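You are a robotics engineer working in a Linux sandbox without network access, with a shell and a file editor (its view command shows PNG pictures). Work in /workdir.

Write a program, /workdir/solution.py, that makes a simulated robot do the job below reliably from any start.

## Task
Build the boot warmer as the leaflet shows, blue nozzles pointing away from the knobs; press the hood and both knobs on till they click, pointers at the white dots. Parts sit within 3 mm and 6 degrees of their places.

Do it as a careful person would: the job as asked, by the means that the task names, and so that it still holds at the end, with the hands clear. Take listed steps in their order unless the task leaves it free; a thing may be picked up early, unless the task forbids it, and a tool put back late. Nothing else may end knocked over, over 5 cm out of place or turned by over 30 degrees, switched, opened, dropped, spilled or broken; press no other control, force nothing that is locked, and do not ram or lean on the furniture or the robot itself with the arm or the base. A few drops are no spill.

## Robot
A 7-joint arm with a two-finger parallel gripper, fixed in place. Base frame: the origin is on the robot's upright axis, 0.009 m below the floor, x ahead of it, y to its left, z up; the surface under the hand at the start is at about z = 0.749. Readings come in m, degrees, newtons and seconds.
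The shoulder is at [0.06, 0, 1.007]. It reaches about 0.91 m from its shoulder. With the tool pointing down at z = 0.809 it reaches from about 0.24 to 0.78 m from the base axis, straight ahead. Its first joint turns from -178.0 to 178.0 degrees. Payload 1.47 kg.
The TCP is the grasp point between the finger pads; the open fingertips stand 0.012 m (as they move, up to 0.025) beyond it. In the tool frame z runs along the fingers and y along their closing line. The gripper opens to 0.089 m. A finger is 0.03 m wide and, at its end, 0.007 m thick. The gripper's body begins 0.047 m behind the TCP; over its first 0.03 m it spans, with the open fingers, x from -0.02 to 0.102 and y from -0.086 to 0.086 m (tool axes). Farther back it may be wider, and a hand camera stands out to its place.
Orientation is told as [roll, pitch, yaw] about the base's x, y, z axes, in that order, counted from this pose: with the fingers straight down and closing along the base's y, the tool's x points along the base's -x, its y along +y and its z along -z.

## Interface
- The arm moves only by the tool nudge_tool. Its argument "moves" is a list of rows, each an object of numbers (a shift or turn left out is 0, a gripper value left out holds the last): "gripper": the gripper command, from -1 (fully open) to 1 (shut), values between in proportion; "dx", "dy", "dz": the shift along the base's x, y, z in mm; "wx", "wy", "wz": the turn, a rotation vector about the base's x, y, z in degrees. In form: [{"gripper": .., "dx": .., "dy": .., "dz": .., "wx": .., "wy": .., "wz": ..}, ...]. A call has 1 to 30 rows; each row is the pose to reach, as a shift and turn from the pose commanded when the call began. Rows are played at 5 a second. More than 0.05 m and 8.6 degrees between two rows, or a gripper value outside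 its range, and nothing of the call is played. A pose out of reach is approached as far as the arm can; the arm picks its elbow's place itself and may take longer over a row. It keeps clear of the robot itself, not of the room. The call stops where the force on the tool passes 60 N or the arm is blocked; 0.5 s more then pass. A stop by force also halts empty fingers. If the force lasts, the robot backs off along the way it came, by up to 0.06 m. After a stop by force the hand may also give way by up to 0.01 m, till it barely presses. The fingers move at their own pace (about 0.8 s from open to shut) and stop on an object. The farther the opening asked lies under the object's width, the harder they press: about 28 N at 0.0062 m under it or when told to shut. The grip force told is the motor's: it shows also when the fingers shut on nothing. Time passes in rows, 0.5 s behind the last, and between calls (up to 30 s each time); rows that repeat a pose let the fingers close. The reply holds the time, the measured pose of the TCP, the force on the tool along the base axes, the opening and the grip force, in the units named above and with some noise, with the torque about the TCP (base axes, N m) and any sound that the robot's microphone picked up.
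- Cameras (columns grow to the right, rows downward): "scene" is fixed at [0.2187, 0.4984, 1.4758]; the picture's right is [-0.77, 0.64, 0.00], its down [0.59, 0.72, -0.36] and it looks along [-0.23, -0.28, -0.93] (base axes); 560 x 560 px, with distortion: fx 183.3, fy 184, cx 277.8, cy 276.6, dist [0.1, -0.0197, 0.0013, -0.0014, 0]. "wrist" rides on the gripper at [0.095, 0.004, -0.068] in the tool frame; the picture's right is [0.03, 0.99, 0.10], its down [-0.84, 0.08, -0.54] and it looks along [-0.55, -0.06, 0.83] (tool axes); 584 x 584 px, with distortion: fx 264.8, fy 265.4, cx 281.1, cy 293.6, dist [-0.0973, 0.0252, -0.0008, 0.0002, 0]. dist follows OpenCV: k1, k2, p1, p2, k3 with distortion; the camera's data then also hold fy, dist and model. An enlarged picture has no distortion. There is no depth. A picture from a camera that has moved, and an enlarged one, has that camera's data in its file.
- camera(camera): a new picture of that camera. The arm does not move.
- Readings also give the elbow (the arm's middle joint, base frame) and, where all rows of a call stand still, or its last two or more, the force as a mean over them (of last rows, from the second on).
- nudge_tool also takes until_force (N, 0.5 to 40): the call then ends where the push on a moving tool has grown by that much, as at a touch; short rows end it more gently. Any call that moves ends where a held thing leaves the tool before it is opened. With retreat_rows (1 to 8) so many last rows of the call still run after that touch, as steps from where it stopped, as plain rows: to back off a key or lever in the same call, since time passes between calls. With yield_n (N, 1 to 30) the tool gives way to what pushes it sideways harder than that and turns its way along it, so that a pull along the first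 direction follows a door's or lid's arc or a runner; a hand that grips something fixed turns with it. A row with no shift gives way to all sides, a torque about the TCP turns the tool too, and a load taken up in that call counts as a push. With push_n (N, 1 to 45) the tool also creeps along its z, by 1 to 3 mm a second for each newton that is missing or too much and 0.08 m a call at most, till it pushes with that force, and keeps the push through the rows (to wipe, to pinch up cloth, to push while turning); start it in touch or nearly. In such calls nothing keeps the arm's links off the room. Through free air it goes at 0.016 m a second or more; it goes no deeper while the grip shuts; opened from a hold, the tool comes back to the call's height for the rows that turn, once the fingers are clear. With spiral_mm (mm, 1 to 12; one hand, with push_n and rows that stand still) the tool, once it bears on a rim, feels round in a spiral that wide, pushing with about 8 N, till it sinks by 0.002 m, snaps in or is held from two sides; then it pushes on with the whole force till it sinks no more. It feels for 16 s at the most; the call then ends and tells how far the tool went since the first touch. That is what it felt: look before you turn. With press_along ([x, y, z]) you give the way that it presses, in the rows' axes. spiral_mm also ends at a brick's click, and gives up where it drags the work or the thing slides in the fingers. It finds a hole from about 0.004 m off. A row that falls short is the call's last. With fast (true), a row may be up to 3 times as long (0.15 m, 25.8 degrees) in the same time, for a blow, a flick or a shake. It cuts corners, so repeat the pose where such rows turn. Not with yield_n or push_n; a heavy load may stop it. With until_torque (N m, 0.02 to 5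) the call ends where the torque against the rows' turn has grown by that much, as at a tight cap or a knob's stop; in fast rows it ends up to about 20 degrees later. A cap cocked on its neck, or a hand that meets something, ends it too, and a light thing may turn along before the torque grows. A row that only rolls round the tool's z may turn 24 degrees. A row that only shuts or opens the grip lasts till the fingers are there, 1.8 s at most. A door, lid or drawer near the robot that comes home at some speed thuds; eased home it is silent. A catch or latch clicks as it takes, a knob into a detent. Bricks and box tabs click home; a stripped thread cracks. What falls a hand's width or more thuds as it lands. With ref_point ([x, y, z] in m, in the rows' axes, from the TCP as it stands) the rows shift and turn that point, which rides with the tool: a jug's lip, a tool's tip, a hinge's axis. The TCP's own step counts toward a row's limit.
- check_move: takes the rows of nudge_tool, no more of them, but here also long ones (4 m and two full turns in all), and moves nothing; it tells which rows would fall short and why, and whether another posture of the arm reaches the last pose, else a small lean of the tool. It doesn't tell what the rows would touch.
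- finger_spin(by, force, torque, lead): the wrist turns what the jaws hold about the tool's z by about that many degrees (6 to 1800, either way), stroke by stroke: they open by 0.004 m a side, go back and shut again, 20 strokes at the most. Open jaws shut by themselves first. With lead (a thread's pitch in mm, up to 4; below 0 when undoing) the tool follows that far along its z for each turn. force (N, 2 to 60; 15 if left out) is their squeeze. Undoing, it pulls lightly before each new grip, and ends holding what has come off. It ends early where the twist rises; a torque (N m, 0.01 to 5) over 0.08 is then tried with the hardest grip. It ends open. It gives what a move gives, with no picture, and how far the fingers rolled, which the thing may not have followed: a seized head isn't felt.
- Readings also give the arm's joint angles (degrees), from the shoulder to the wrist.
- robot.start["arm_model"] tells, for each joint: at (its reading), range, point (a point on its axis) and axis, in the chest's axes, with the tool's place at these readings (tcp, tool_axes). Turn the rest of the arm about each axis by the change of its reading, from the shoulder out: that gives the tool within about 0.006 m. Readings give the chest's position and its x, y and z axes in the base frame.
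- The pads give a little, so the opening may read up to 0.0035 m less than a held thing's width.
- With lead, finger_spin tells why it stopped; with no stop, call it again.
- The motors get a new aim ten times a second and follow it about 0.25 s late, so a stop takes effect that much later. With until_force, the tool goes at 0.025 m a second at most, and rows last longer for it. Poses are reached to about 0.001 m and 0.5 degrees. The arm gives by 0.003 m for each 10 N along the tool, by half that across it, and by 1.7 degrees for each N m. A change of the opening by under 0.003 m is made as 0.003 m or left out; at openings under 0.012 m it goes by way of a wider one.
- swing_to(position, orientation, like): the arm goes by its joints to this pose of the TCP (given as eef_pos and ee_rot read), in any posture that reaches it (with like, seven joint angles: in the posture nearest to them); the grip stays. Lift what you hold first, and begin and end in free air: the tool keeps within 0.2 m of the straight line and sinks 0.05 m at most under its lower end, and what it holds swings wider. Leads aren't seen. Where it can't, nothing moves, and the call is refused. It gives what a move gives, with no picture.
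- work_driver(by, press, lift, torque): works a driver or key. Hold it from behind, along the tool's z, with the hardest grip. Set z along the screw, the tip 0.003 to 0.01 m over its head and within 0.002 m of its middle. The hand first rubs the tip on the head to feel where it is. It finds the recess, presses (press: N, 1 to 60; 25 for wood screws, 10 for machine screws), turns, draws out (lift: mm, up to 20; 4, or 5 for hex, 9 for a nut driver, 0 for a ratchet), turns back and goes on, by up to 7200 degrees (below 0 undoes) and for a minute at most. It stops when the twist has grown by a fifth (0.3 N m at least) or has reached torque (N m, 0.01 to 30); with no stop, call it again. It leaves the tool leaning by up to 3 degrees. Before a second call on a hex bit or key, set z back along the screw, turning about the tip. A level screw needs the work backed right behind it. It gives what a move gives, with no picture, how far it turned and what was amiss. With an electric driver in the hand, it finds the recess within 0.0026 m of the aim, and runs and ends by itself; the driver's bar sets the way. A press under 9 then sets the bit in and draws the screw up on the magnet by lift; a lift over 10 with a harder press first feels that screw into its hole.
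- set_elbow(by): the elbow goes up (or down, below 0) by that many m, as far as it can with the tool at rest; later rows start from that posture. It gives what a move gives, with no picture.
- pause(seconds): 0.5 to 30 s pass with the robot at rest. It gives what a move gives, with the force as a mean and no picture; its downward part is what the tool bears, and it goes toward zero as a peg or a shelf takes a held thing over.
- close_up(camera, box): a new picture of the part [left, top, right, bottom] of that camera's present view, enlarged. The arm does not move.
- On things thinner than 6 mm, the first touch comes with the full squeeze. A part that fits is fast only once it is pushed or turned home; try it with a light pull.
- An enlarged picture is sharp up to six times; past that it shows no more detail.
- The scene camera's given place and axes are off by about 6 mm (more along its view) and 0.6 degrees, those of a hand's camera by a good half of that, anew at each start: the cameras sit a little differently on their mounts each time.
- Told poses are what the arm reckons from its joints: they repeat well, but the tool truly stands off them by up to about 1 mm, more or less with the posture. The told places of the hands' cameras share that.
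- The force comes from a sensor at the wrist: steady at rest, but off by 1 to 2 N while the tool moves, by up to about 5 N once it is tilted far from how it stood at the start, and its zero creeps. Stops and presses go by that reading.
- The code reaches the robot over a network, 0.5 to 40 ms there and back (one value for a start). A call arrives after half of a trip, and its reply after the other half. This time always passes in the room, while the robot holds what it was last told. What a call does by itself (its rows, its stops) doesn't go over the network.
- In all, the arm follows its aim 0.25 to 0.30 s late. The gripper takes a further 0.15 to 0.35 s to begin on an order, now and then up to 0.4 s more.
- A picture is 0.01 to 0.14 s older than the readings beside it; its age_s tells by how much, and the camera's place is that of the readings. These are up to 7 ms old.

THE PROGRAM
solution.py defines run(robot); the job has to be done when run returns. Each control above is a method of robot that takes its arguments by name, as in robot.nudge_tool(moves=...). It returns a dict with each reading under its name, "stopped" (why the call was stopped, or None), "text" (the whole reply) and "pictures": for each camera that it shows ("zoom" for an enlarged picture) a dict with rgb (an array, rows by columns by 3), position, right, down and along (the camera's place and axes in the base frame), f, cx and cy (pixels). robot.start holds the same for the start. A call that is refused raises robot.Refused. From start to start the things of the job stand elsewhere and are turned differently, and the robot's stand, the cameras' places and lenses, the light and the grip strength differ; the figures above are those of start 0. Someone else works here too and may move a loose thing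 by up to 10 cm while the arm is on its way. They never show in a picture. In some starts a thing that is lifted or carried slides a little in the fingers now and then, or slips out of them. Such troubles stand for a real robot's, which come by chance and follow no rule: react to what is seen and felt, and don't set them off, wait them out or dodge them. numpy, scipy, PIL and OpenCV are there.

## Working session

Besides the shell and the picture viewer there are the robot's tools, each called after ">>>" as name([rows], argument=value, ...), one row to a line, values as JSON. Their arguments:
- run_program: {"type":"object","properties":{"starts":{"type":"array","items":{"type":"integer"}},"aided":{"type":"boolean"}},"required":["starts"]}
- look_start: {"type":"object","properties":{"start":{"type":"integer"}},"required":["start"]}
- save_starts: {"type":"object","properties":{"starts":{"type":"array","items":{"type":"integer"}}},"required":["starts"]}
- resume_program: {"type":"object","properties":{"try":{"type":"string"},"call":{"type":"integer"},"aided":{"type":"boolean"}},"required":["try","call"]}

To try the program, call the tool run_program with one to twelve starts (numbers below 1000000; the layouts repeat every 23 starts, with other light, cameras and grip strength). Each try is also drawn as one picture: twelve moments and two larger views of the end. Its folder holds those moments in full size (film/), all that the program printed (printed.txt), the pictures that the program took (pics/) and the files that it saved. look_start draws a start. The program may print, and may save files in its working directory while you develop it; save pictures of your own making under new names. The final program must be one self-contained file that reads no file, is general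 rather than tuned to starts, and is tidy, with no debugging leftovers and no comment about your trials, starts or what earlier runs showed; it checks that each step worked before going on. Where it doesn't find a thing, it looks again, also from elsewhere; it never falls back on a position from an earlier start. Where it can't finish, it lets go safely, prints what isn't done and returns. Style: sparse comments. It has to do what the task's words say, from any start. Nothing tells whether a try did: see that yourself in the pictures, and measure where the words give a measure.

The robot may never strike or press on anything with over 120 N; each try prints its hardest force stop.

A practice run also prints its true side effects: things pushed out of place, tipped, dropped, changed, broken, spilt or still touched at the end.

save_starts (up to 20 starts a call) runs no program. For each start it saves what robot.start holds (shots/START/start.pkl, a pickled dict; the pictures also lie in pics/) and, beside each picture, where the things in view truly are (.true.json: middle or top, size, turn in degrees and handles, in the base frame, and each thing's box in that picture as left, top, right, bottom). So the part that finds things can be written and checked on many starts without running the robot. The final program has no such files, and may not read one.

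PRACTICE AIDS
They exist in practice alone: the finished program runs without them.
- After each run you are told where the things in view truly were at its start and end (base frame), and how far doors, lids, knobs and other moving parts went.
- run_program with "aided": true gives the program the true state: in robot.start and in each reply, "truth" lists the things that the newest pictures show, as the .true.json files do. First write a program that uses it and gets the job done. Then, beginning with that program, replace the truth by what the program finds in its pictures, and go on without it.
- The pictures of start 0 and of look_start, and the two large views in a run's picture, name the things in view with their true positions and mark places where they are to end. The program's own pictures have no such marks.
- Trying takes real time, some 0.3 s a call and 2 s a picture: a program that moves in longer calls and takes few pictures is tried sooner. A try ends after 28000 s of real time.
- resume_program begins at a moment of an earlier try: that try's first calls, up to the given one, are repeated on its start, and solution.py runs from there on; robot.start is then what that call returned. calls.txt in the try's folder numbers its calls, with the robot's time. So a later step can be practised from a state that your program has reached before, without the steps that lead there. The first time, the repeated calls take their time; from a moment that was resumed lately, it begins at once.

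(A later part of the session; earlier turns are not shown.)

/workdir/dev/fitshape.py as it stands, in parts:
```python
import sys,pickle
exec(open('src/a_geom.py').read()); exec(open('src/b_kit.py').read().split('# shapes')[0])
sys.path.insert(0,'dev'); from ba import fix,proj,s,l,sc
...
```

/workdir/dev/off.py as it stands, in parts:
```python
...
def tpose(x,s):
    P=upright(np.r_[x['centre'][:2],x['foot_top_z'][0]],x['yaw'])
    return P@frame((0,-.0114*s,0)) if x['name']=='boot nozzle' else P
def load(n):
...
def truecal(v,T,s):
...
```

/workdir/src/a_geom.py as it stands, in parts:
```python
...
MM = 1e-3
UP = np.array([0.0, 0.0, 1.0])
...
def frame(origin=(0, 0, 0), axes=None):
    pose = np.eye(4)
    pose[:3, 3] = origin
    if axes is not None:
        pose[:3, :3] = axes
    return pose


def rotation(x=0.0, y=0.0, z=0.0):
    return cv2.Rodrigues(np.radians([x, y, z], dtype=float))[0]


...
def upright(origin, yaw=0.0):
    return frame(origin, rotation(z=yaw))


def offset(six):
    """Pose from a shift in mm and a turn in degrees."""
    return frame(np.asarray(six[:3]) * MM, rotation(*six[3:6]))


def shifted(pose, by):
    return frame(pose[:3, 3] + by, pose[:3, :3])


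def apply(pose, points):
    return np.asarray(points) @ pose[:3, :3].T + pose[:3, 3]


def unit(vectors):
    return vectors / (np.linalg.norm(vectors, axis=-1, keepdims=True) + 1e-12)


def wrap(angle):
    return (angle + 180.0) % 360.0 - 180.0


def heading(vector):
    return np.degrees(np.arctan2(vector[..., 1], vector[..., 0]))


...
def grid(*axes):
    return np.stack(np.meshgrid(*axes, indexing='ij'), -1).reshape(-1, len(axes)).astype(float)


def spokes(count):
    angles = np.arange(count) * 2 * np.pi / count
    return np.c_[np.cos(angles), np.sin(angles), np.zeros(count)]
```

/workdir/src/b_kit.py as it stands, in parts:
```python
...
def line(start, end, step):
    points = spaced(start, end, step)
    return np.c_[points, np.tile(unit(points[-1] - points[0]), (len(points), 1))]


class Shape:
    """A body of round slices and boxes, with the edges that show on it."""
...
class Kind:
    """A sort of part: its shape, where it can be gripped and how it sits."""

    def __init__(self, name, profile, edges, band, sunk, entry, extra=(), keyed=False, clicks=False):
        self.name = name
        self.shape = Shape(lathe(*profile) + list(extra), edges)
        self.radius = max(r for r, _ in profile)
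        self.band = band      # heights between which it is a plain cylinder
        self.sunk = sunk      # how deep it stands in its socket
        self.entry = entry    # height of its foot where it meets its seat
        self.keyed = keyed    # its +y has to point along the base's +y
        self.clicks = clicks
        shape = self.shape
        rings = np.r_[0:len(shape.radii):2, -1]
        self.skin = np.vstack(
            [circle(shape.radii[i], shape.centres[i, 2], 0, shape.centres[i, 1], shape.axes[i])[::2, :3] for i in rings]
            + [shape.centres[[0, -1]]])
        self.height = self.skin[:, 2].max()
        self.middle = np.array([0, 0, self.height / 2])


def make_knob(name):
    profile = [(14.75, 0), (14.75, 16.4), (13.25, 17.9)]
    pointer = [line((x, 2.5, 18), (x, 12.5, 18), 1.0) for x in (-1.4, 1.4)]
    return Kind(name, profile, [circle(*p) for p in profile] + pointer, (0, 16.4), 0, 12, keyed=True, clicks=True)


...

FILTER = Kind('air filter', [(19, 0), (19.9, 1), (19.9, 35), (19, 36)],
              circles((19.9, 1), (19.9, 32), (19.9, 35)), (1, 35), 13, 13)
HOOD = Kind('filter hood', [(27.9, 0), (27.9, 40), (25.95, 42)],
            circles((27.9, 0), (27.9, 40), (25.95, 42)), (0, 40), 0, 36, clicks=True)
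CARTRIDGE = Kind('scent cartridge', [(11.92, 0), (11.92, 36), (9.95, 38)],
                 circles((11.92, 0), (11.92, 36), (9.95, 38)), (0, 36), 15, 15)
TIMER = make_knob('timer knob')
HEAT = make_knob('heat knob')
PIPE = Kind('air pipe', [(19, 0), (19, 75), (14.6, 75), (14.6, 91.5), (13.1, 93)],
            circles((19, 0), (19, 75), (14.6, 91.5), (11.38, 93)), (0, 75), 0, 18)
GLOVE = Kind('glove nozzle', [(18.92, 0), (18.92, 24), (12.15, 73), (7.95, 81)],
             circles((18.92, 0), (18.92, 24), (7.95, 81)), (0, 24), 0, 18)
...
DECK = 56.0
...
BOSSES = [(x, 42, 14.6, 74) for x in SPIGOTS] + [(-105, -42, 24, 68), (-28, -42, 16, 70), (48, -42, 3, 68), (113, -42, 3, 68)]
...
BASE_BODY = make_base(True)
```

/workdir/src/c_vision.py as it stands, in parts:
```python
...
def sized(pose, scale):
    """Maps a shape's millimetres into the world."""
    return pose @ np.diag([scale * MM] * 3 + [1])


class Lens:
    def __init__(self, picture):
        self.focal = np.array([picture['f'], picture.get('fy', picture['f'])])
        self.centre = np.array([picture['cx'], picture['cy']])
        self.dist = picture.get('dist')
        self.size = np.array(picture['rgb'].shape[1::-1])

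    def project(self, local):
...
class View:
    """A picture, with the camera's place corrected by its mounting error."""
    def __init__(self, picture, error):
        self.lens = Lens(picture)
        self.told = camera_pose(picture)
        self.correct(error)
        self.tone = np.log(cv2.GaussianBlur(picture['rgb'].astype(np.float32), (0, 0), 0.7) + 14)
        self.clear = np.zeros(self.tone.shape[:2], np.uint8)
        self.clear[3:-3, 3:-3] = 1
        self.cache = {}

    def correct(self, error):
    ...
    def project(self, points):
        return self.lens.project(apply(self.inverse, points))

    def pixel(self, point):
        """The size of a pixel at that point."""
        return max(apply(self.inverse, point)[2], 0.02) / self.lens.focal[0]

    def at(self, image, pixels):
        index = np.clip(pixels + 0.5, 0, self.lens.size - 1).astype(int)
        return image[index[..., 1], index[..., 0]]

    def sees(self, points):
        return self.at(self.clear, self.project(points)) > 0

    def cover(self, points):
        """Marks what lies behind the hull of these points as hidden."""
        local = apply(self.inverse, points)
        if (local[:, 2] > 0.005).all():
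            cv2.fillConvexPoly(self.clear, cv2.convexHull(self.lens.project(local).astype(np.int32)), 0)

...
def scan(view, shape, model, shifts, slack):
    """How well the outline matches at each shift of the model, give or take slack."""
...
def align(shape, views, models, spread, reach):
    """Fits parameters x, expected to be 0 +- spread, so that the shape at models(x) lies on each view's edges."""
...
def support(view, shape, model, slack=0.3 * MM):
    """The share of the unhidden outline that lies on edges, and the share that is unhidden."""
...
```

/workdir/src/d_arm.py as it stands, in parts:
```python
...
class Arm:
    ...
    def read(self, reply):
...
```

View /workdir/v/a.png

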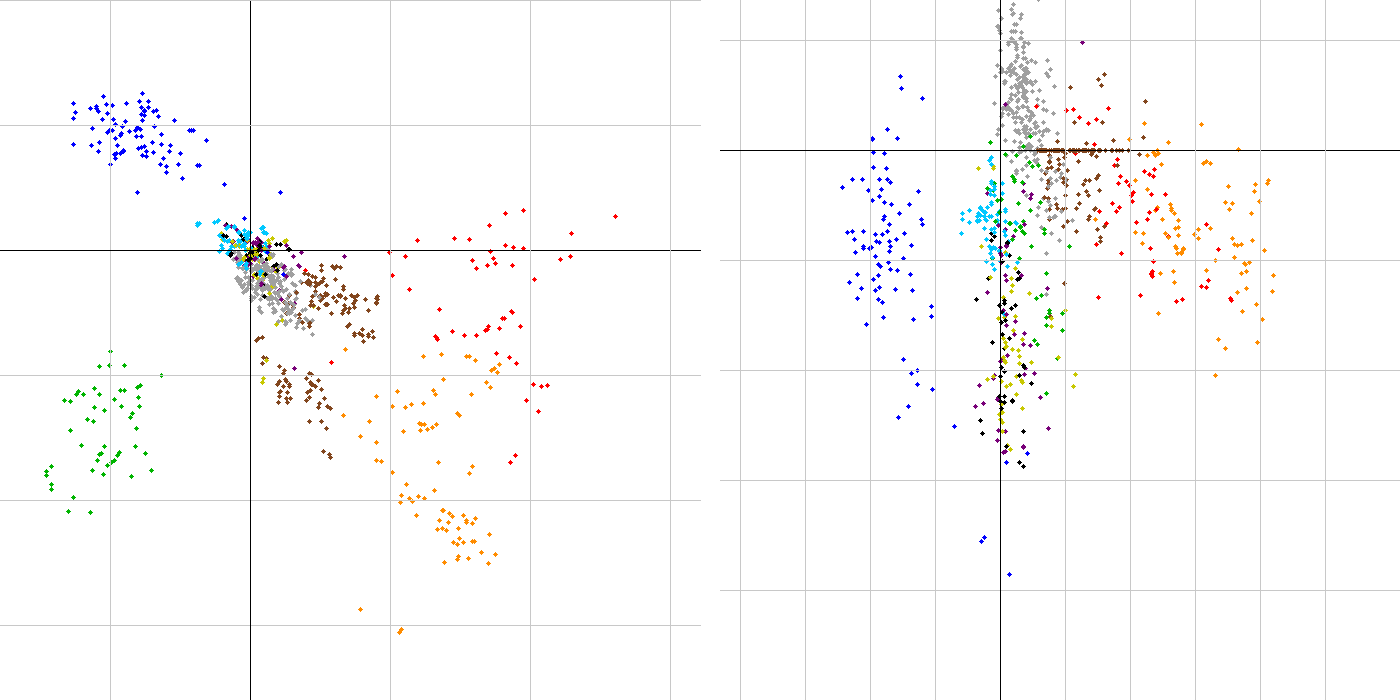

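```bash
cd /workdir; python3 - <<'E'
s=open('src/b_kit.py').read()
s=s.replace("def __init__(self, name, profile, edges, band,","def __init__(self, name, colour, profile, edges, band,").replace("        self.name = name\n","        self.name = name\n        self.colour = colour\n")
s=s.replace("def make_knob(name):","def make_knob(name, colour):").replace("Kind(name, profile,","Kind(name, colour, profile,")
for n,c in (('boot nozzle','blue'),('air filter','grey'),('filter hood','grey'),('scent cartridge','green'),('air pipe','grey'),('glove nozzle','orange')):
    s=s.replace(f"Kind('{n}', ",f"Kind('{n}', '{c}', ")
s=s.replace("make_knob('timer knob')","make_knob('timer knob', 'grey')").replace("make_knob('heat knob')","make_knob('heat knob', 'red')").replace("'air filter', 'grey'","'air filter', 'grey or yellow'")
s=s.replace("""        self.middle = np.array([0, 0, self.height / 2])
""","""        self.middle = np.array([0, 0, self.height / 2])
        inner = np.linspace(0, len(shape.radii) - 1, 11).astype(int)[1:-1]
        self.core = shape.centres[inner] + 0.5 * shape.radii[inner, None] * spokes(9)[np.arange(9) * 4 % 9]
""")
s=s.rstrip()+'''
RED_DISC = np.array([113, -42, DECK])
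BASE_SKIN = np.vstack(
    [grid(np.linspace(-150, 150, 39), np.linspace(-85, 85, 23), [DECK]),
     grid(np.linspace(-150, 150, 39), [-85, 85], [8, 24, 40]), grid([-150, 150], np.linspace(-85, 85, 23), [8, 24, 40])]
    + [spokes(16) * r + (x, y, z) for x, y, r, top in BOSSES for z in (top - 6, top)])


def on_leaflet(across, up):
    """A point of the leaning sheet, from fractions of its width and height."""
    return np.stack([(across - 0.5) * 408, up * 135, 3 + up * 254], -1)


def make_leaflet():
    rules = [(0, 0, 1, 0), (0, 1, 1, 1), (0, 0, 0, 1), (1, 0, 1, 1), (0.26, 0.03, 0.26, 0.9), (0.5, 0.32, 0.5, 0.9),
             (0.74, 0.32, 0.74, 0.9), (0.02, 0.32, 0.98, 0.32), (0.02, 0.61, 0.98, 0.61)]
    panel = [(0.657, 0.04, 0.943, 0.04), (0.657, 0.267, 0.943, 0.267), (0.657, 0.04, 0.657, 0.267), (0.943, 0.04, 0.943, 0.267)]
    return Shape([], [line(on_leaflet(*r[:2]), on_leaflet(*r[2:]), step) for group, step in ((rules, 16), (panel, 6)) for r in group])


LEAFLET = make_leaflet()
LEAFLET_FACE = on_leaflet(*grid(np.linspace(0, 1, 30), np.linspace(0, 1, 22)).T)
LEAFLET_SKIN = np.vstack([LEAFLET_FACE, LEAFLET_FACE[::3] * (1, -0.6, 1) + (0, 216, 0)])


'''
open('src/b_kit.py','w').write(s)

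s=open('src/c_vision.py').read()
s=s.replace('''    def cover(self, points):''','''    def on_level(self, pixels, z):
        """The points at height z that these pixels show."""
        (fx, fy), (cx, cy) = self.lens.focal, self.lens.centre
        flat = cv2.undistortPoints(np.array(pixels, float)[:, None], np.array([[fx, 0, cx], [0, fy, cy], [0, 0, 1]]), self.lens.dist)
        rays = np.c_[flat[:, 0], np.ones(len(flat))] @ self.pose[:3, :3].T
        return self.eye + rays * (z - self.eye[2]) / np.minimum(rays[:, 2:], -1e-3)

    def hue(self, points):
        """Red and blue against green, as logarithms."""
        tone = self.at(self.tone, self.project(points))
        return tone[..., 0] - tone[..., 1], tone[..., 2] - tone[..., 1]

    def shows(self, colour, points):
        red, blue = self.hue(points)
        if colour == 'blue':
            return blue - red > 0.4
        if colour == 'green':
            return (red < -0.15) & (blue < -0.15)
        if colour == 'red':
            return (red > 0.3) & (red + blue > 0.15)
        if colour == 'orange':
            return (red > 0.22) & (blue < -0.25) & (red - blue > max(0.7, self.warmth))
        grey = (red - blue < 0.8 * self.warmth) & (red - blue > -0.45) & (abs(red + blue) < 0.4)
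        return grey | ((colour != 'grey') & (abs(red) < 0.35) & (blue < -0.3 - red))

    def cover(self, points):''').replace("        self.cache = {}\n","        self.warmth = 0.7   # red over blue of the table top\n        self.cache = {}\n")
s+='''def peaks(points, scores, apart, count):
    """Indices of the best points that keep their distance from better ones."""
    left, best = np.argsort(-scores), []
    while len(left) and len(best) < count:
        best.append(left[0])
        left = left[np.linalg.norm(points[left] - points[left[0]], axis=1) > apart]
    return best


def disc(radius, step):
    ticks = np.arange(-int(radius / step), int(radius / step) + 1) * step
    points = grid(ticks, ticks, [0])
    return points[np.linalg.norm(points, axis=1) <= radius * 1.001]


def slide(pose, x):
    """The pose shifted by x[:3] mm and turned by x[3] degrees about the vertical."""
    return frame(pose[:3, 3] + x[:3] * MM, rotation(z=x[3]) @ pose[:3, :3])


def fit_base(view, pose, scale, slack):
    """The base's pose and size from one picture, and how well it fits."""
    options = []
    shifts = disc(slack, slack / 3)
    for turn, size in itertools.product((-150 * slack, 0, 150 * slack), (1 - 3 * slack, 1, 1 + 3 * slack)):
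        turned = pose @ upright((0, 0, 0), turn)
        scores = scan(view, BASE_BODY, sized(turned, scale * size), shifts, slack / 3)
        options.append((scores.max(), shifted(turned, shifts[scores.argmax()]), scale * size))
    _, pose, scale = max(options, key=lambda option: option[0])
    x = align(BASE_BODY, [view], lambda x: [sized(slide(pose, x), scale * (1 + x[4] / 100))], (9, 9, 0.01, 4, 4),
              max(3, slack / 3 / view.pixel(pose[:3, 3])))
    pose, scale = slide(pose, x), scale * (1 + x[4] / 100)
    fit, seen = support(view, BASE_BODY, sized(pose, scale), 1.5 * MM)
    return pose, scale, fit * min(1, seen / 0.6)


def spot_base(view, level):
    """Looks for the base round each red spot; its rough pose and size, or None."""
    redness = view.tone[..., 0] - view.tone[..., 1:].max(2)
    contrast = redness - cv2.medianBlur(np.clip(redness * 100 + 100, 0, 255).astype(np.uint8), 31) / 100 + 1
    count, _, stats, centres = cv2.connectedComponentsWithStats(((contrast > 0.25) & (view.clear > 0)).astype(np.uint8))
    spots = view.on_level(centres, level + DECK * MM)
    deck = grid((-135, -70, 0, 80, 135), (-8, 12), [DECK])
    options = []
    for spot, area in zip(spots[1:], stats[1:, cv2.CC_STAT_AREA]):
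        if not 8 * MM < np.sqrt(area) * view.pixel(spot) < 32 * MM or np.linalg.norm(spot[:2]) > 1.0:
            continue
        for yaw, scale in itertools.product(range(0, 360, 4), (0.94, 1.0, 1.06)):
            pose = upright(spot, yaw) @ frame(-RED_DISC * scale * MM)
            if view.shows('grey', apply(sized(pose, scale), deck)).mean() >= 0.7:
                options.append((scan(view, BASE_BODY, sized(pose, scale), np.zeros((1, 3)), 7 * MM)[0], pose, scale))
    options.sort(key=lambda option: -option[0])
    fits = [fit_base(view, pose, scale, 8 * MM) for _, pose, scale in options[:3]]
    pose, scale, fit = max(fits, key=lambda f: f[2], default=(None, None, 0))
    return (pose, scale, fit) if fit > 0.55 else None


def spot_leaflet(views, places):
    """The leaflet's pose, found by its dark panel and its rules, or None."""
    dark = on_leaflet(*grid((0.67, 0.8, 0.93), (0.05, 0.15)).T) * MM
    light = on_leaflet(*grid((0.3, 0.58, 0.635, 0.97), (0.06, 0.22)).T) * MM
    options = []
    for yaw in range(0, 360, 4):
        axes = rotation(z=yaw)
        near = places[unit(places[:, :2]) @ axes[:2, 1] > 0.3]
        for view in views:
            shade = view.at(view.tone[..., 1], view.project(near[:, None] + np.r_[dark, light] @ axes.T))
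            good = near[np.sort(shade[:, 6:], 1)[:, 1] - np.sort(shade[:, :6], 1)[:, 3] > 0.45]
            if len(good):
                scores = scan(view, LEAFLET, sized(frame(axes=axes), 1), good, 10 * MM)
                options.append((scores.max(), frame(good[scores.argmax()], axes)))
    fits = []
    for _, pose in sorted(options, key=lambda option: -option[0])[:4]:
        pose = slide(pose, align(LEAFLET, views, lambda x: [sized(slide(pose, x), 1)] * len(views), (15, 15, 1, 4), 8))
        fit, seen = np.transpose([support(view, LEAFLET, sized(pose, 1), 4 * MM) for view in views])
        fits.append((fit @ seen / (seen.sum() + 0.1), pose))
    fit, pose = max(fits, key=lambda f: f[0], default=(0, None))
    return (pose, fit) if fit > 0.3 else None


'''
open('src/c_vision.py','w').write(s)
E
cat > dev/t_base.py <<'E'
exec(open('/workdir/dev/off.py').read())
for n in range(40):
    st=pickle.load(open(f'/workdir/shots/{n}/start.pkl','rb')); b=json.load(open(f'/workdir/shots/{n}/pics/000_scene.true.json'))['things'][0]; o=[]
    for c in ('scene','wrist'):
        t=time.time(); r=spot_base(View(st['pictures'][c],np.eye(4)),.74)
        o.append('none' if r is None else '%.0f %.0f %.2f f%.2f'%(np.linalg.norm(r[0][:2,3]-b['centre'][:2])*1000,wrap(heading(r[0][:3,0])-b['yaw']),r[1]/b['size'][0]*.3,r[2]))
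    print(n,o,end='\n' if n%3==2 else ' | ')
print()
ims=[]
for n in range(46,58):
    T,s,V,st=load(n); W=[v for v in V if v.tag=='wide']
    for v in V: truecal(v,T,s)
    P=disc(1.05,.012)+UP*T[0]['foot_top_z'][0]; P=P[(np.linalg.norm(P[:,:2],axis=1)>.4)&(np.linalg.norm(P[:,:2]-T[0]['centre'][:2],axis=1)<.6)]
    t=time.time(); r=spot_leaflet(V[:4],P); pose=r[0]
    x=align(LEAFLET,V,lambda x:[sized(slide(pose,x)@offset((0,0,0,x[5],0,0)),1+x[4]/100)]*len(V),(5,5,1,2,3,3),6)
    print(n,round(s,2),round(r[1],2),x,'%.1fs'%(time.time()-t)); m=sized(slide(pose,x)@offset((0,0,0,x[5],0,0)),1+x[4]/100)
    G=apply(m,on_leaflet(*np.meshgrid(np.linspace(0,1,400),np.linspace(1,0,283)))); out=np.zeros((283,400,3),np.uint8)
    for v in sorted(V,key=lambda v:-v.pixel(G[140,200])):
        ok=v.sees(G); out[ok]=cv2.remap(v.rgb,v.project(G).astype(np.float32),None,cv2.INTER_CUBIC)[ok]
    ims.append(out[...,::-1])
cv2.imwrite('/workdir/v/a.png',np.vstack([np.hstack(ims[i:i+4]) for i in (0,4,8)]))
E
time python3 dev/t_base.py
```

```text
0 ['11 -1 0.98 f0.75', 'none'] | 1 ['5 0 1.00 f0.80', 'none'] | 2 ['4 1 0.98 f0.74', '7 0 0.96 f0.67']
3 ['5 -0 1.01 f0.80', '6 0 1.00 f0.70'] | 4 ['5 1 1.00 f0.83', 'none'] | 5 ['6 0 1.00 f0.80', '10 1 1.02 f0.85']
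6 ['16 -0 0.99 f0.74', '2 -0 1.00 f0.66'] | 7 ['6 -1 1.01 f0.81', '13 0 1.01 f0.59'] | 8 ['10 -0 0.97 f0.74', '9 0 0.98 f0.75']
9 ['17 0 1.00 f0.83', 'none'] | 10 ['13 -1 0.97 f0.80', '5 -0 0.97 f0.78'] | 11 ['3 0 1.01 f0.76', '9 0 0.96 f0.59']
12 ['16 -1 0.95 f0.82', '14 -1 0.95 f0.68'] | 13 ['12 0 0.97 f0.70', 'none'] | 14 ['10 0 1.00 f0.76', 'none']
15 ['5 1 1.01 f0.85', '3 -0 1.00 f0.74'] | 16 ['16 1 0.99 f0.78', 'none'] | 17 ['4 -0 1.00 f0.86', '3 0 1.00 f0.68']
18 ['20 0 1.01 f0.79', '14 -0 1.03 f0.56'] | 19 ['12 -1 1.00 f0.74', '12 -1 1.01 f0.77'] | 20 ['11 0 1.00 f0.68', '4 -0 1.01 f0.66']
21 ['2 1 1.01 f0.79', 'none'] | 22 ['9 -0 0.99 f0.82', '2 -0 1.00 f0.80'] | 23 ['2 0 1.02 f0.74', 'none']
24 ['10 1 0.99 f0.75', 'none'] | 25 ['3 1 0.95 f0.62', 'none'] | 26 ['7 0 0.99 f0.81', '5 0 1.00 f0.68']
27 ['1 0 1.02 f0.89', 'none'] | 28 ['15 -0 1.02 f0.66', '15 0 1.02 f0.82'] | 29 ['4 -1 0.98 f0.67', '7 -1 0.99 f0.75']
30 ['9 -0 1.03 f0.87', '7 -0 1.01 f0.71'] | 31 ['3 1 0.99 f0.76', '5 0 0.99 f0.63'] | 32 ['3 1 0.98 f0.76', 'none']
33 ['8 -0 0.97 f0.81', '9 0 0.96 f0.73'] | 34 ['5 1 0.99 f0.87', 'none'] | 35 ['10 -0 0.98 f0.69', '9 -0 0.95 f0.83']
36 ['5 0 0.98 f0.80', '1 -0 1.00 f0.63'] | 37 ['8 -0 1.01 f0.82', '2 0 1.00 f0.92'] | 38 ['2 0 1.01 f0.72', '3 0 0.99 f0.56']
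39 ['11 1 0.98 f0.73', '8 1 0.98 f0.60'] | 
46 1.01 0.78 [ 0.02 -1.17  0.65 -0.1  -1.73 -2.1 ] 2.3s
47 1.07 0.68 [ 0.88 -2.12  1.55  0.01 -3.66 -2.35] 2.4s
48 0.97 0.57 [-0.77  3.14 -0.2  -0.26  3.71 -3.08] 2.5s
49 1.05 0.72 [-0.72 -0.13 -0.06 -0.06  0.56 -1.66] 2.4s
50 0.98 0.77 [-1.23 -0.05  0.48 -0.25  0.9  -2.08] 2.4s
51 1.02 0.72 [-1.12  1.07  0.53 -0.35  0.8  -2.23] 2.5s
52 0.96 0.45 [-7.41 -0.75  0.17  1.49  6.54 -1.43] 2.4s
53 1.08 0.65 [ 2.2  -0.94  0.8   0.06 -3.62 -2.06] 2.4s
54 0.98 0.64 [ 0.07 -1.55  0.58  0.36 -3.23 -2.41] 2.5s
55 1.05 0.6 [ 0.98  1.39  1.08 -0.26 -3.11 -0.63] 2.4s
56 0.95 0.68 [-0.11 -1.78  1.62  0.23 -3.28 -2.23] 2.4s
57 1.05 0.65 [-1.01 -0.33  0.49 -0.19  1.41 -2.06] 2.5s
real	6m39.749s
user	6m31.974s
sys	0m2.765s
```

View /workdir/v/a.png

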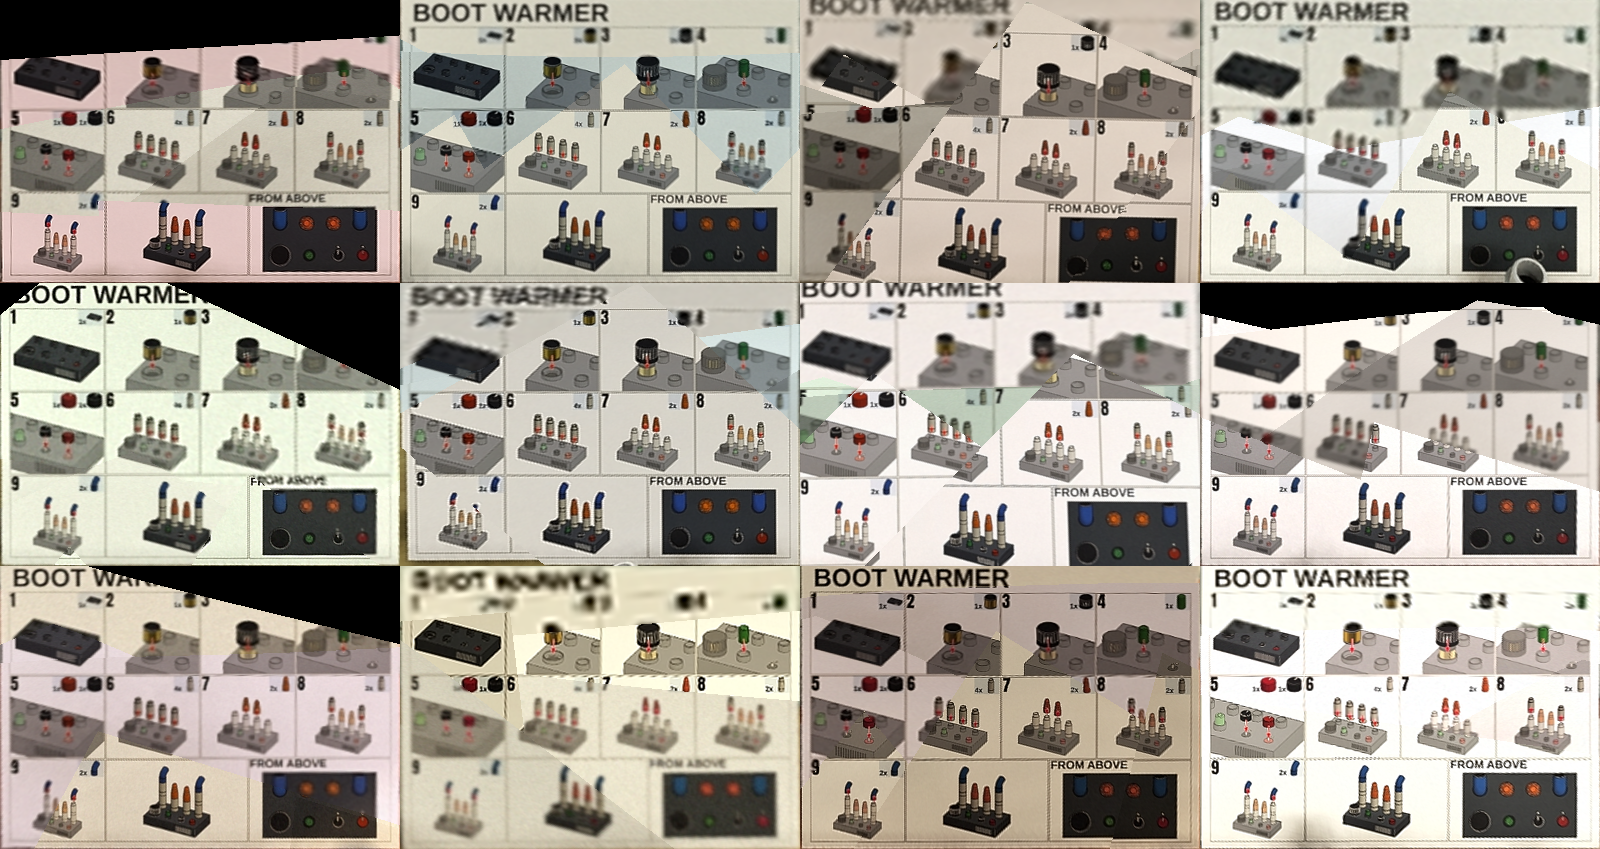

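```bash
cd /workdir && ls . src dev runs | head -120 && cat src/a_geom.py src/b_kit.py
```

```text
.:
dev
pics
runs
shots
solution.py
src
start0
v

dev:
ba.py
ba2.py
build.sh
col.py
d5.pkl
data_run.py
fitboot.py
fitshape.py
grip.py
lib0.py
mont.py
off.py
ov.py
side.py
st.py
t_base.py

runs:
002_start1
004_start5
005_start5
006_start5
007_start5
008_start46
008_start47
008_start48
008_start49
008_start50
008_start51
008_start52
008_start53
008_start54
008_start55
008_start56
008_start57

src:
a_geom.py
b_kit.py
c_vision.py
d_arm.py
"""Assembles the boot warmer.

The kit's parts are found by fitting their outlines to the pictures. Each one is picked with a
grip planned for reach and clearance, measured in the hand, seated by feel and checked by eye.
"""
import itertools

import cv2
import numpy as np
from scipy.ndimage import maximum_filter
from scipy.spatial.transform import Rotation

MM = 1e-3
UP = np.array([0.0, 0.0, 1.0])
DOWN_AXES = np.diag([-1.0, 1.0, -1.0])


# ---------------------------------------------------------------- geometry

def frame(origin=(0, 0, 0), axes=None):
    pose = np.eye(4)
    pose[:3, 3] = origin
    if axes is not None:
        pose[:3, :3] = axes
    return pose


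def rotation(x=0.0, y=0.0, z=0.0):
    return cv2.Rodrigues(np.radians([x, y, z], dtype=float))[0]


def turn_between(start, end):
    return Rotation.from_matrix(end[:3, :3] @ start[:3, :3].T).as_rotvec(degrees=True)


def upright(origin, yaw=0.0):
    return frame(origin, rotation(z=yaw))


def offset(six):
    """Pose from a shift in mm and a turn in degrees."""
    return frame(np.asarray(six[:3]) * MM, rotation(*six[3:6]))


def shifted(pose, by):
    return frame(pose[:3, 3] + by, pose[:3, :3])


def apply(pose, points):
    return np.asarray(points) @ pose[:3, :3].T + pose[:3, 3]


def unit(vectors):
    return vectors / (np.linalg.norm(vectors, axis=-1, keepdims=True) + 1e-12)


def wrap(angle):
    return (angle + 180.0) % 360.0 - 180.0


def heading(vector):
    return np.degrees(np.arctan2(vector[..., 1], vector[..., 0]))


def angle_between(a, b):
    return np.degrees(np.arccos(np.clip(unit(a) @ unit(b), -1, 1)))


def distance(a, b):
    return np.linalg.norm(a[:3, 3] - b[:3, 3])


def spaced(start, end, step):
    length = np.linalg.norm(np.subtract(end, start))
    return np.linspace(start, end, int(np.ceil(length / step)) + 1)


def grid(*axes):
    return np.stack(np.meshgrid(*axes, indexing='ij'), -1).reshape(-1, len(axes)).astype(float)


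def spokes(count):
    angles = np.arange(count) * 2 * np.pi / count
    return np.c_[np.cos(angles), np.sin(angles), np.zeros(count)]


# ---------------------------------------------------------------- the kit (mm, before scaling)

def lathe(*profile):
    """Slices (centre, axis, radius, slope) of a body with this (radius, height) profile."""
    slices = []
    for (r0, z0), (r1, z1) in zip(profile, profile[1:]):
        if z1 > z0:
            slope = (r1 - r0) / (z1 - z0)
            slices += [(0, 0, z, 0, 0, 1, r, slope) for r, z in spaced((r0, z0), (r1, z1), 2.0)]
    return slices


def elbow(radius, foot, knee, bend, angle, mouth):
    """Slices of a tube that rises, bends towards +y and runs on straight."""
    slices = lathe((radius, foot), (radius, knee))
    for a in np.radians(np.linspace(0, angle, 20)[1:]):
        centre = np.array([0, bend * (1 - np.cos(a)), knee + bend * np.sin(a)])
        axis = np.array([0, np.sin(a), np.cos(a)])
        slices.append((*centre, *axis, radius, 0))
    return slices + [(*(centre + axis * t), *axis, radius, 0) for t in np.linspace(0, mouth, 9)[1:]]


def circle(radius, z, x=0.0, y=0.0, axis=UP):
    across = spokes(int(np.clip(radius * 3, 16, 60))) @ np.array([(1, 0, 0), np.cross(axis, (1, 0, 0)), axis])
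    return np.c_[across * radius + (x, y, z), np.cross(axis, across)]


def line(start, end, step):
    points = spaced(start, end, step)
    return np.c_[points, np.tile(unit(points[-1] - points[0]), (len(points), 1))]


class Shape:
    """A body of round slices and boxes, with the edges that show on it."""

    def __init__(self, slices, edges, boxes=()):
        slices = np.array(slices, float).reshape(-1, 8)
        self.centres, self.axes = slices[:, :3], slices[:, 3:6]
        self.radii, self.slopes = slices[:, 6], slices[:, 7]
        self.sides = np.cross(self.axes, (1, 0, 0))
        self.edges = np.vstack(edges)
        self.boxes = np.array(boxes, float).reshape(-1, 2, 3)

    def hides(self, points, eye, margin=-0.12):
        rays = eye - points
        level = (self.centres * self.axes).sum(1) - points @ self.axes.T
        t = level / (rays @ self.axes.T + 1e-9)
        miss = np.linalg.norm(points[:, None] + t[..., None] * rays[:, None] - self.centres, axis=2)
        hidden = ((t > 1e-3) & (t < 1) & (miss < self.radii + margin)).any(1)
        return hidden | boxes_hide(self.boxes, points, eye, margin)

    def outline(self, eye):
        """Points and tangents of the edges that can be seen from eye."""
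        to_eye = eye - self.centres
        a, b = to_eye[:, 0], (to_eye * self.sides).sum(1)
        cosine = (self.radii + self.slopes * (to_eye * self.axes).sum(1)) / (np.hypot(a, b) + 1e-9)
        found = [self.edges]
        for sign in (1, -1):
            phi = np.arctan2(b, a) + sign * np.arccos(np.clip(cosine, -1, 1))
            out = np.cos(phi)[:, None] * (1, 0, 0) + np.sin(phi)[:, None] * self.sides
            contour = np.c_[self.centres + out * self.radii[:, None], self.axes + out * self.slopes[:, None]]
            found.append(contour[abs(cosine) < 0.95])
        found = np.vstack(found)
        found = found[~self.hides(found[:, :3], eye)]
        return found[:, :3], found[:, 3:]


def boxes_hide(boxes, points, eye, margin):
    rays = (eye - points)[:, None] + 1e-12
    a = (boxes[:, 0] - margin - points[:, None]) / rays
    b = (boxes[:, 1] + margin - points[:, None]) / rays
    enter, leave = np.minimum(a, b).max(2), np.maximum(a, b).min(2)
    return ((enter < leave) & (leave > 1e-3) & (enter < 1)).any(1)


class Kind:
    """A sort of part: its shape, where it can be gripped and how it sits."""

    def __init__(self, name, colour, profile, edges, band, sunk, entry, extra=(), keyed=False, clicks=False):
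        self.name = name
        self.colour = colour
        self.shape = Shape(lathe(*profile) + list(extra), edges)
        self.radius = max(r for r, _ in profile)
        self.band = band      # heights between which it is a plain cylinder
        self.sunk = sunk      # how deep it stands in its socket
        self.entry = entry    # height of its foot where it meets its seat
        self.keyed = keyed    # its +y has to point along the base's +y
        self.clicks = clicks
        shape = self.shape
        rings = np.r_[0:len(shape.radii):2, -1]
        self.skin = np.vstack(
            [circle(shape.radii[i], shape.centres[i, 2], 0, shape.centres[i, 1], shape.axes[i])[::2, :3] for i in rings]
            + [shape.centres[[0, -1]]])
        self.height = self.skin[:, 2].max()
        self.middle = np.array([0, 0, self.height / 2])
        inner = np.linspace(0, len(shape.radii) - 1, 11).astype(int)[1:-1]
        self.core = shape.centres[inner] + 0.5 * shape.radii[inner, None] * spokes(9)[np.arange(9) * 4 % 9]


def make_knob(name, colour):
    profile = [(14.75, 0), (14.75, 16.4), (13.25, 17.9)]
    pointer = [line((x, 2.5, 18), (x, 12.5, 18), 1.0) for x in (-1.4, 1.4)]
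    return Kind(name, colour, profile, [circle(*p) for p in profile] + pointer, (0, 16.4), 0, 12, keyed=True, clicks=True)


def make_boot():
    tube = elbow(17.35, 26, 26, 26, 70, 20)
    _, y, z, *axis = tube[-1][:6]
    edges = [circle(19, 0), circle(19, 26)] + [circle(r, z, 0, y, np.array(axis)) for r in (14.6, 17.35)]
    return Kind('boot nozzle', 'blue', [(19, 0), (19, 26)], edges, (0, 26), 0, 18, extra=tube, keyed=True)


def circles(*pairs):
    return [circle(*pair) for pair in pairs]


FILTER = Kind('air filter', 'grey or yellow', [(19, 0), (19.9, 1), (19.9, 35), (19, 36)],
              circles((19.9, 1), (19.9, 32), (19.9, 35)), (1, 35), 13, 13)
HOOD = Kind('filter hood', 'grey', [(27.9, 0), (27.9, 40), (25.95, 42)],
            circles((27.9, 0), (27.9, 40), (25.95, 42)), (0, 40), 0, 36, clicks=True)
CARTRIDGE = Kind('scent cartridge', 'green', [(11.92, 0), (11.92, 36), (9.95, 38)],
                 circles((11.92, 0), (11.92, 36), (9.95, 38)), (0, 36), 15, 15)
TIMER = make_knob('timer knob', 'grey')
HEAT = make_knob('heat knob', 'red')
PIPE = Kind('air pipe', 'grey', [(19, 0), (19, 75), (14.6, 75), (14.6, 91.5), (13.1, 93)],
            circles((19, 0), (19, 75), (14.6, 91.5), (11.38, 93)), (0, 75), 0, 18)
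GLOVE = Kind('glove nozzle', 'orange', [(18.92, 0), (18.92, 24), (12.15, 73), (7.95, 81)],
             circles((18.92, 0), (18.92, 24), (7.95, 81)), (0, 24), 0, 18)
BOOT = make_boot()

DECK = 56.0
PIPE_STEP = 75.0
SPIGOTS = (-105, -35, 35, 105)

# The leaflet's steps; each is a list of (kind, seat on the base).
STEPS = [
    [(FILTER, (-105, -42, DECK))],
    [(HOOD, (-105, -42, DECK))],
    [(CARTRIDGE, (-28, -42, DECK))],
    [(TIMER, (48, -42, DECK)), (HEAT, (113, -42, DECK))],
    [(PIPE, (x, 42, DECK)) for x in SPIGOTS],
    [(GLOVE, (x, 42, DECK + PIPE_STEP)) for x in SPIGOTS[1:3]],
    [(PIPE, (x, 42, DECK + PIPE_STEP)) for x in SPIGOTS[::3]],
    [(BOOT, (x, 42, DECK + 2 * PIPE_STEP)) for x in SPIGOTS[::3]],
]
KINDS = [kind for step in STEPS for kind, _ in step]

# Round things on the deck: x, y, outer radius, top.
BOSSES = [(x, 42, 14.6, 74) for x in SPIGOTS] + [(-105, -42, 24, 68), (-28, -42, 16, 70), (48, -42, 3, 68), (113, -42, 3, 68)]


def make_base(with_body):
    edges = [circle(11.35, 74, x, 42) for x in SPIGOTS]
    edges += [circle(14.85, 56, -105, -42), circle(20.55, 65.8, -105, -42), circle(12.5, 69.3, -28, -42)]
    for x in (48, 113):
        edges += [circle(11.9, 56.3, x, -42), circle(3.03, 56.45, x, -20), circle(3.03, 66.6, x, -42)]
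    slices = [(x, y, z, 0, 0, 1, r, 1e3) for x, y, r, top in BOSSES[6:] for z in range(57, top - 2)]
    if with_body:
        corners = [(-148.5, -83.5), (148.5, -83.5), (148.5, 83.5), (-148.5, 83.5)]
        edges += [line((*a, z), (*b, z), 5.0) for a, b in zip(corners, np.roll(corners, 1, 0)) for z in (0, 54.5)]
    return Shape(slices, edges, [[(-148.5, -83.5, 0), (148.5, 83.5, 54.5)]])


BASE_MARKS = make_base(False)
BASE_BODY = make_base(True)
RED_DISC = np.array([113, -42, DECK])
BASE_SKIN = np.vstack(
    [grid(np.linspace(-150, 150, 39), np.linspace(-85, 85, 23), [DECK]),
     grid(np.linspace(-150, 150, 39), [-85, 85], [8, 24, 40]), grid([-150, 150], np.linspace(-85, 85, 23), [8, 24, 40])]
    + [spokes(16) * r + (x, y, z) for x, y, r, top in BOSSES for z in (top - 6, top)])


def on_leaflet(across, up):
    """A point of the leaning sheet, from fractions of its width and height."""
    return np.stack([(across - 0.5) * 408, up * 135, 3 + up * 254], -1)


def make_leaflet():
    rules = [(0, 0, 1, 0), (0, 1, 1, 1), (0, 0, 0, 1), (1, 0, 1, 1), (0.26, 0.03, 0.26, 0.9), (0.5, 0.32, 0.5, 0.9),
             (0.74, 0.32, 0.74, 0.9), (0.02, 0.32, 0.98, 0.32), (0.02, 0.61, 0.98, 0.61)]
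    panel = [(0.657, 0.04, 0.943, 0.04), (0.657, 0.267, 0.943, 0.267), (0.657, 0.04, 0.657, 0.267), (0.943, 0.04, 0.943, 0.267)]
    return Shape([], [line(on_leaflet(*r[:2]), on_leaflet(*r[2:]), step) for group, step in ((rules, 16), (panel, 6)) for r in group])


LEAFLET = make_leaflet()
LEAFLET_FACE = on_leaflet(*grid(np.linspace(0, 1, 30), np.linspace(0, 1, 22)).T)
LEAFLET_SKIN = np.vstack([LEAFLET_FACE, LEAFLET_FACE[::3] * (1, -0.6, 1) + (0, 216, 0)])
```

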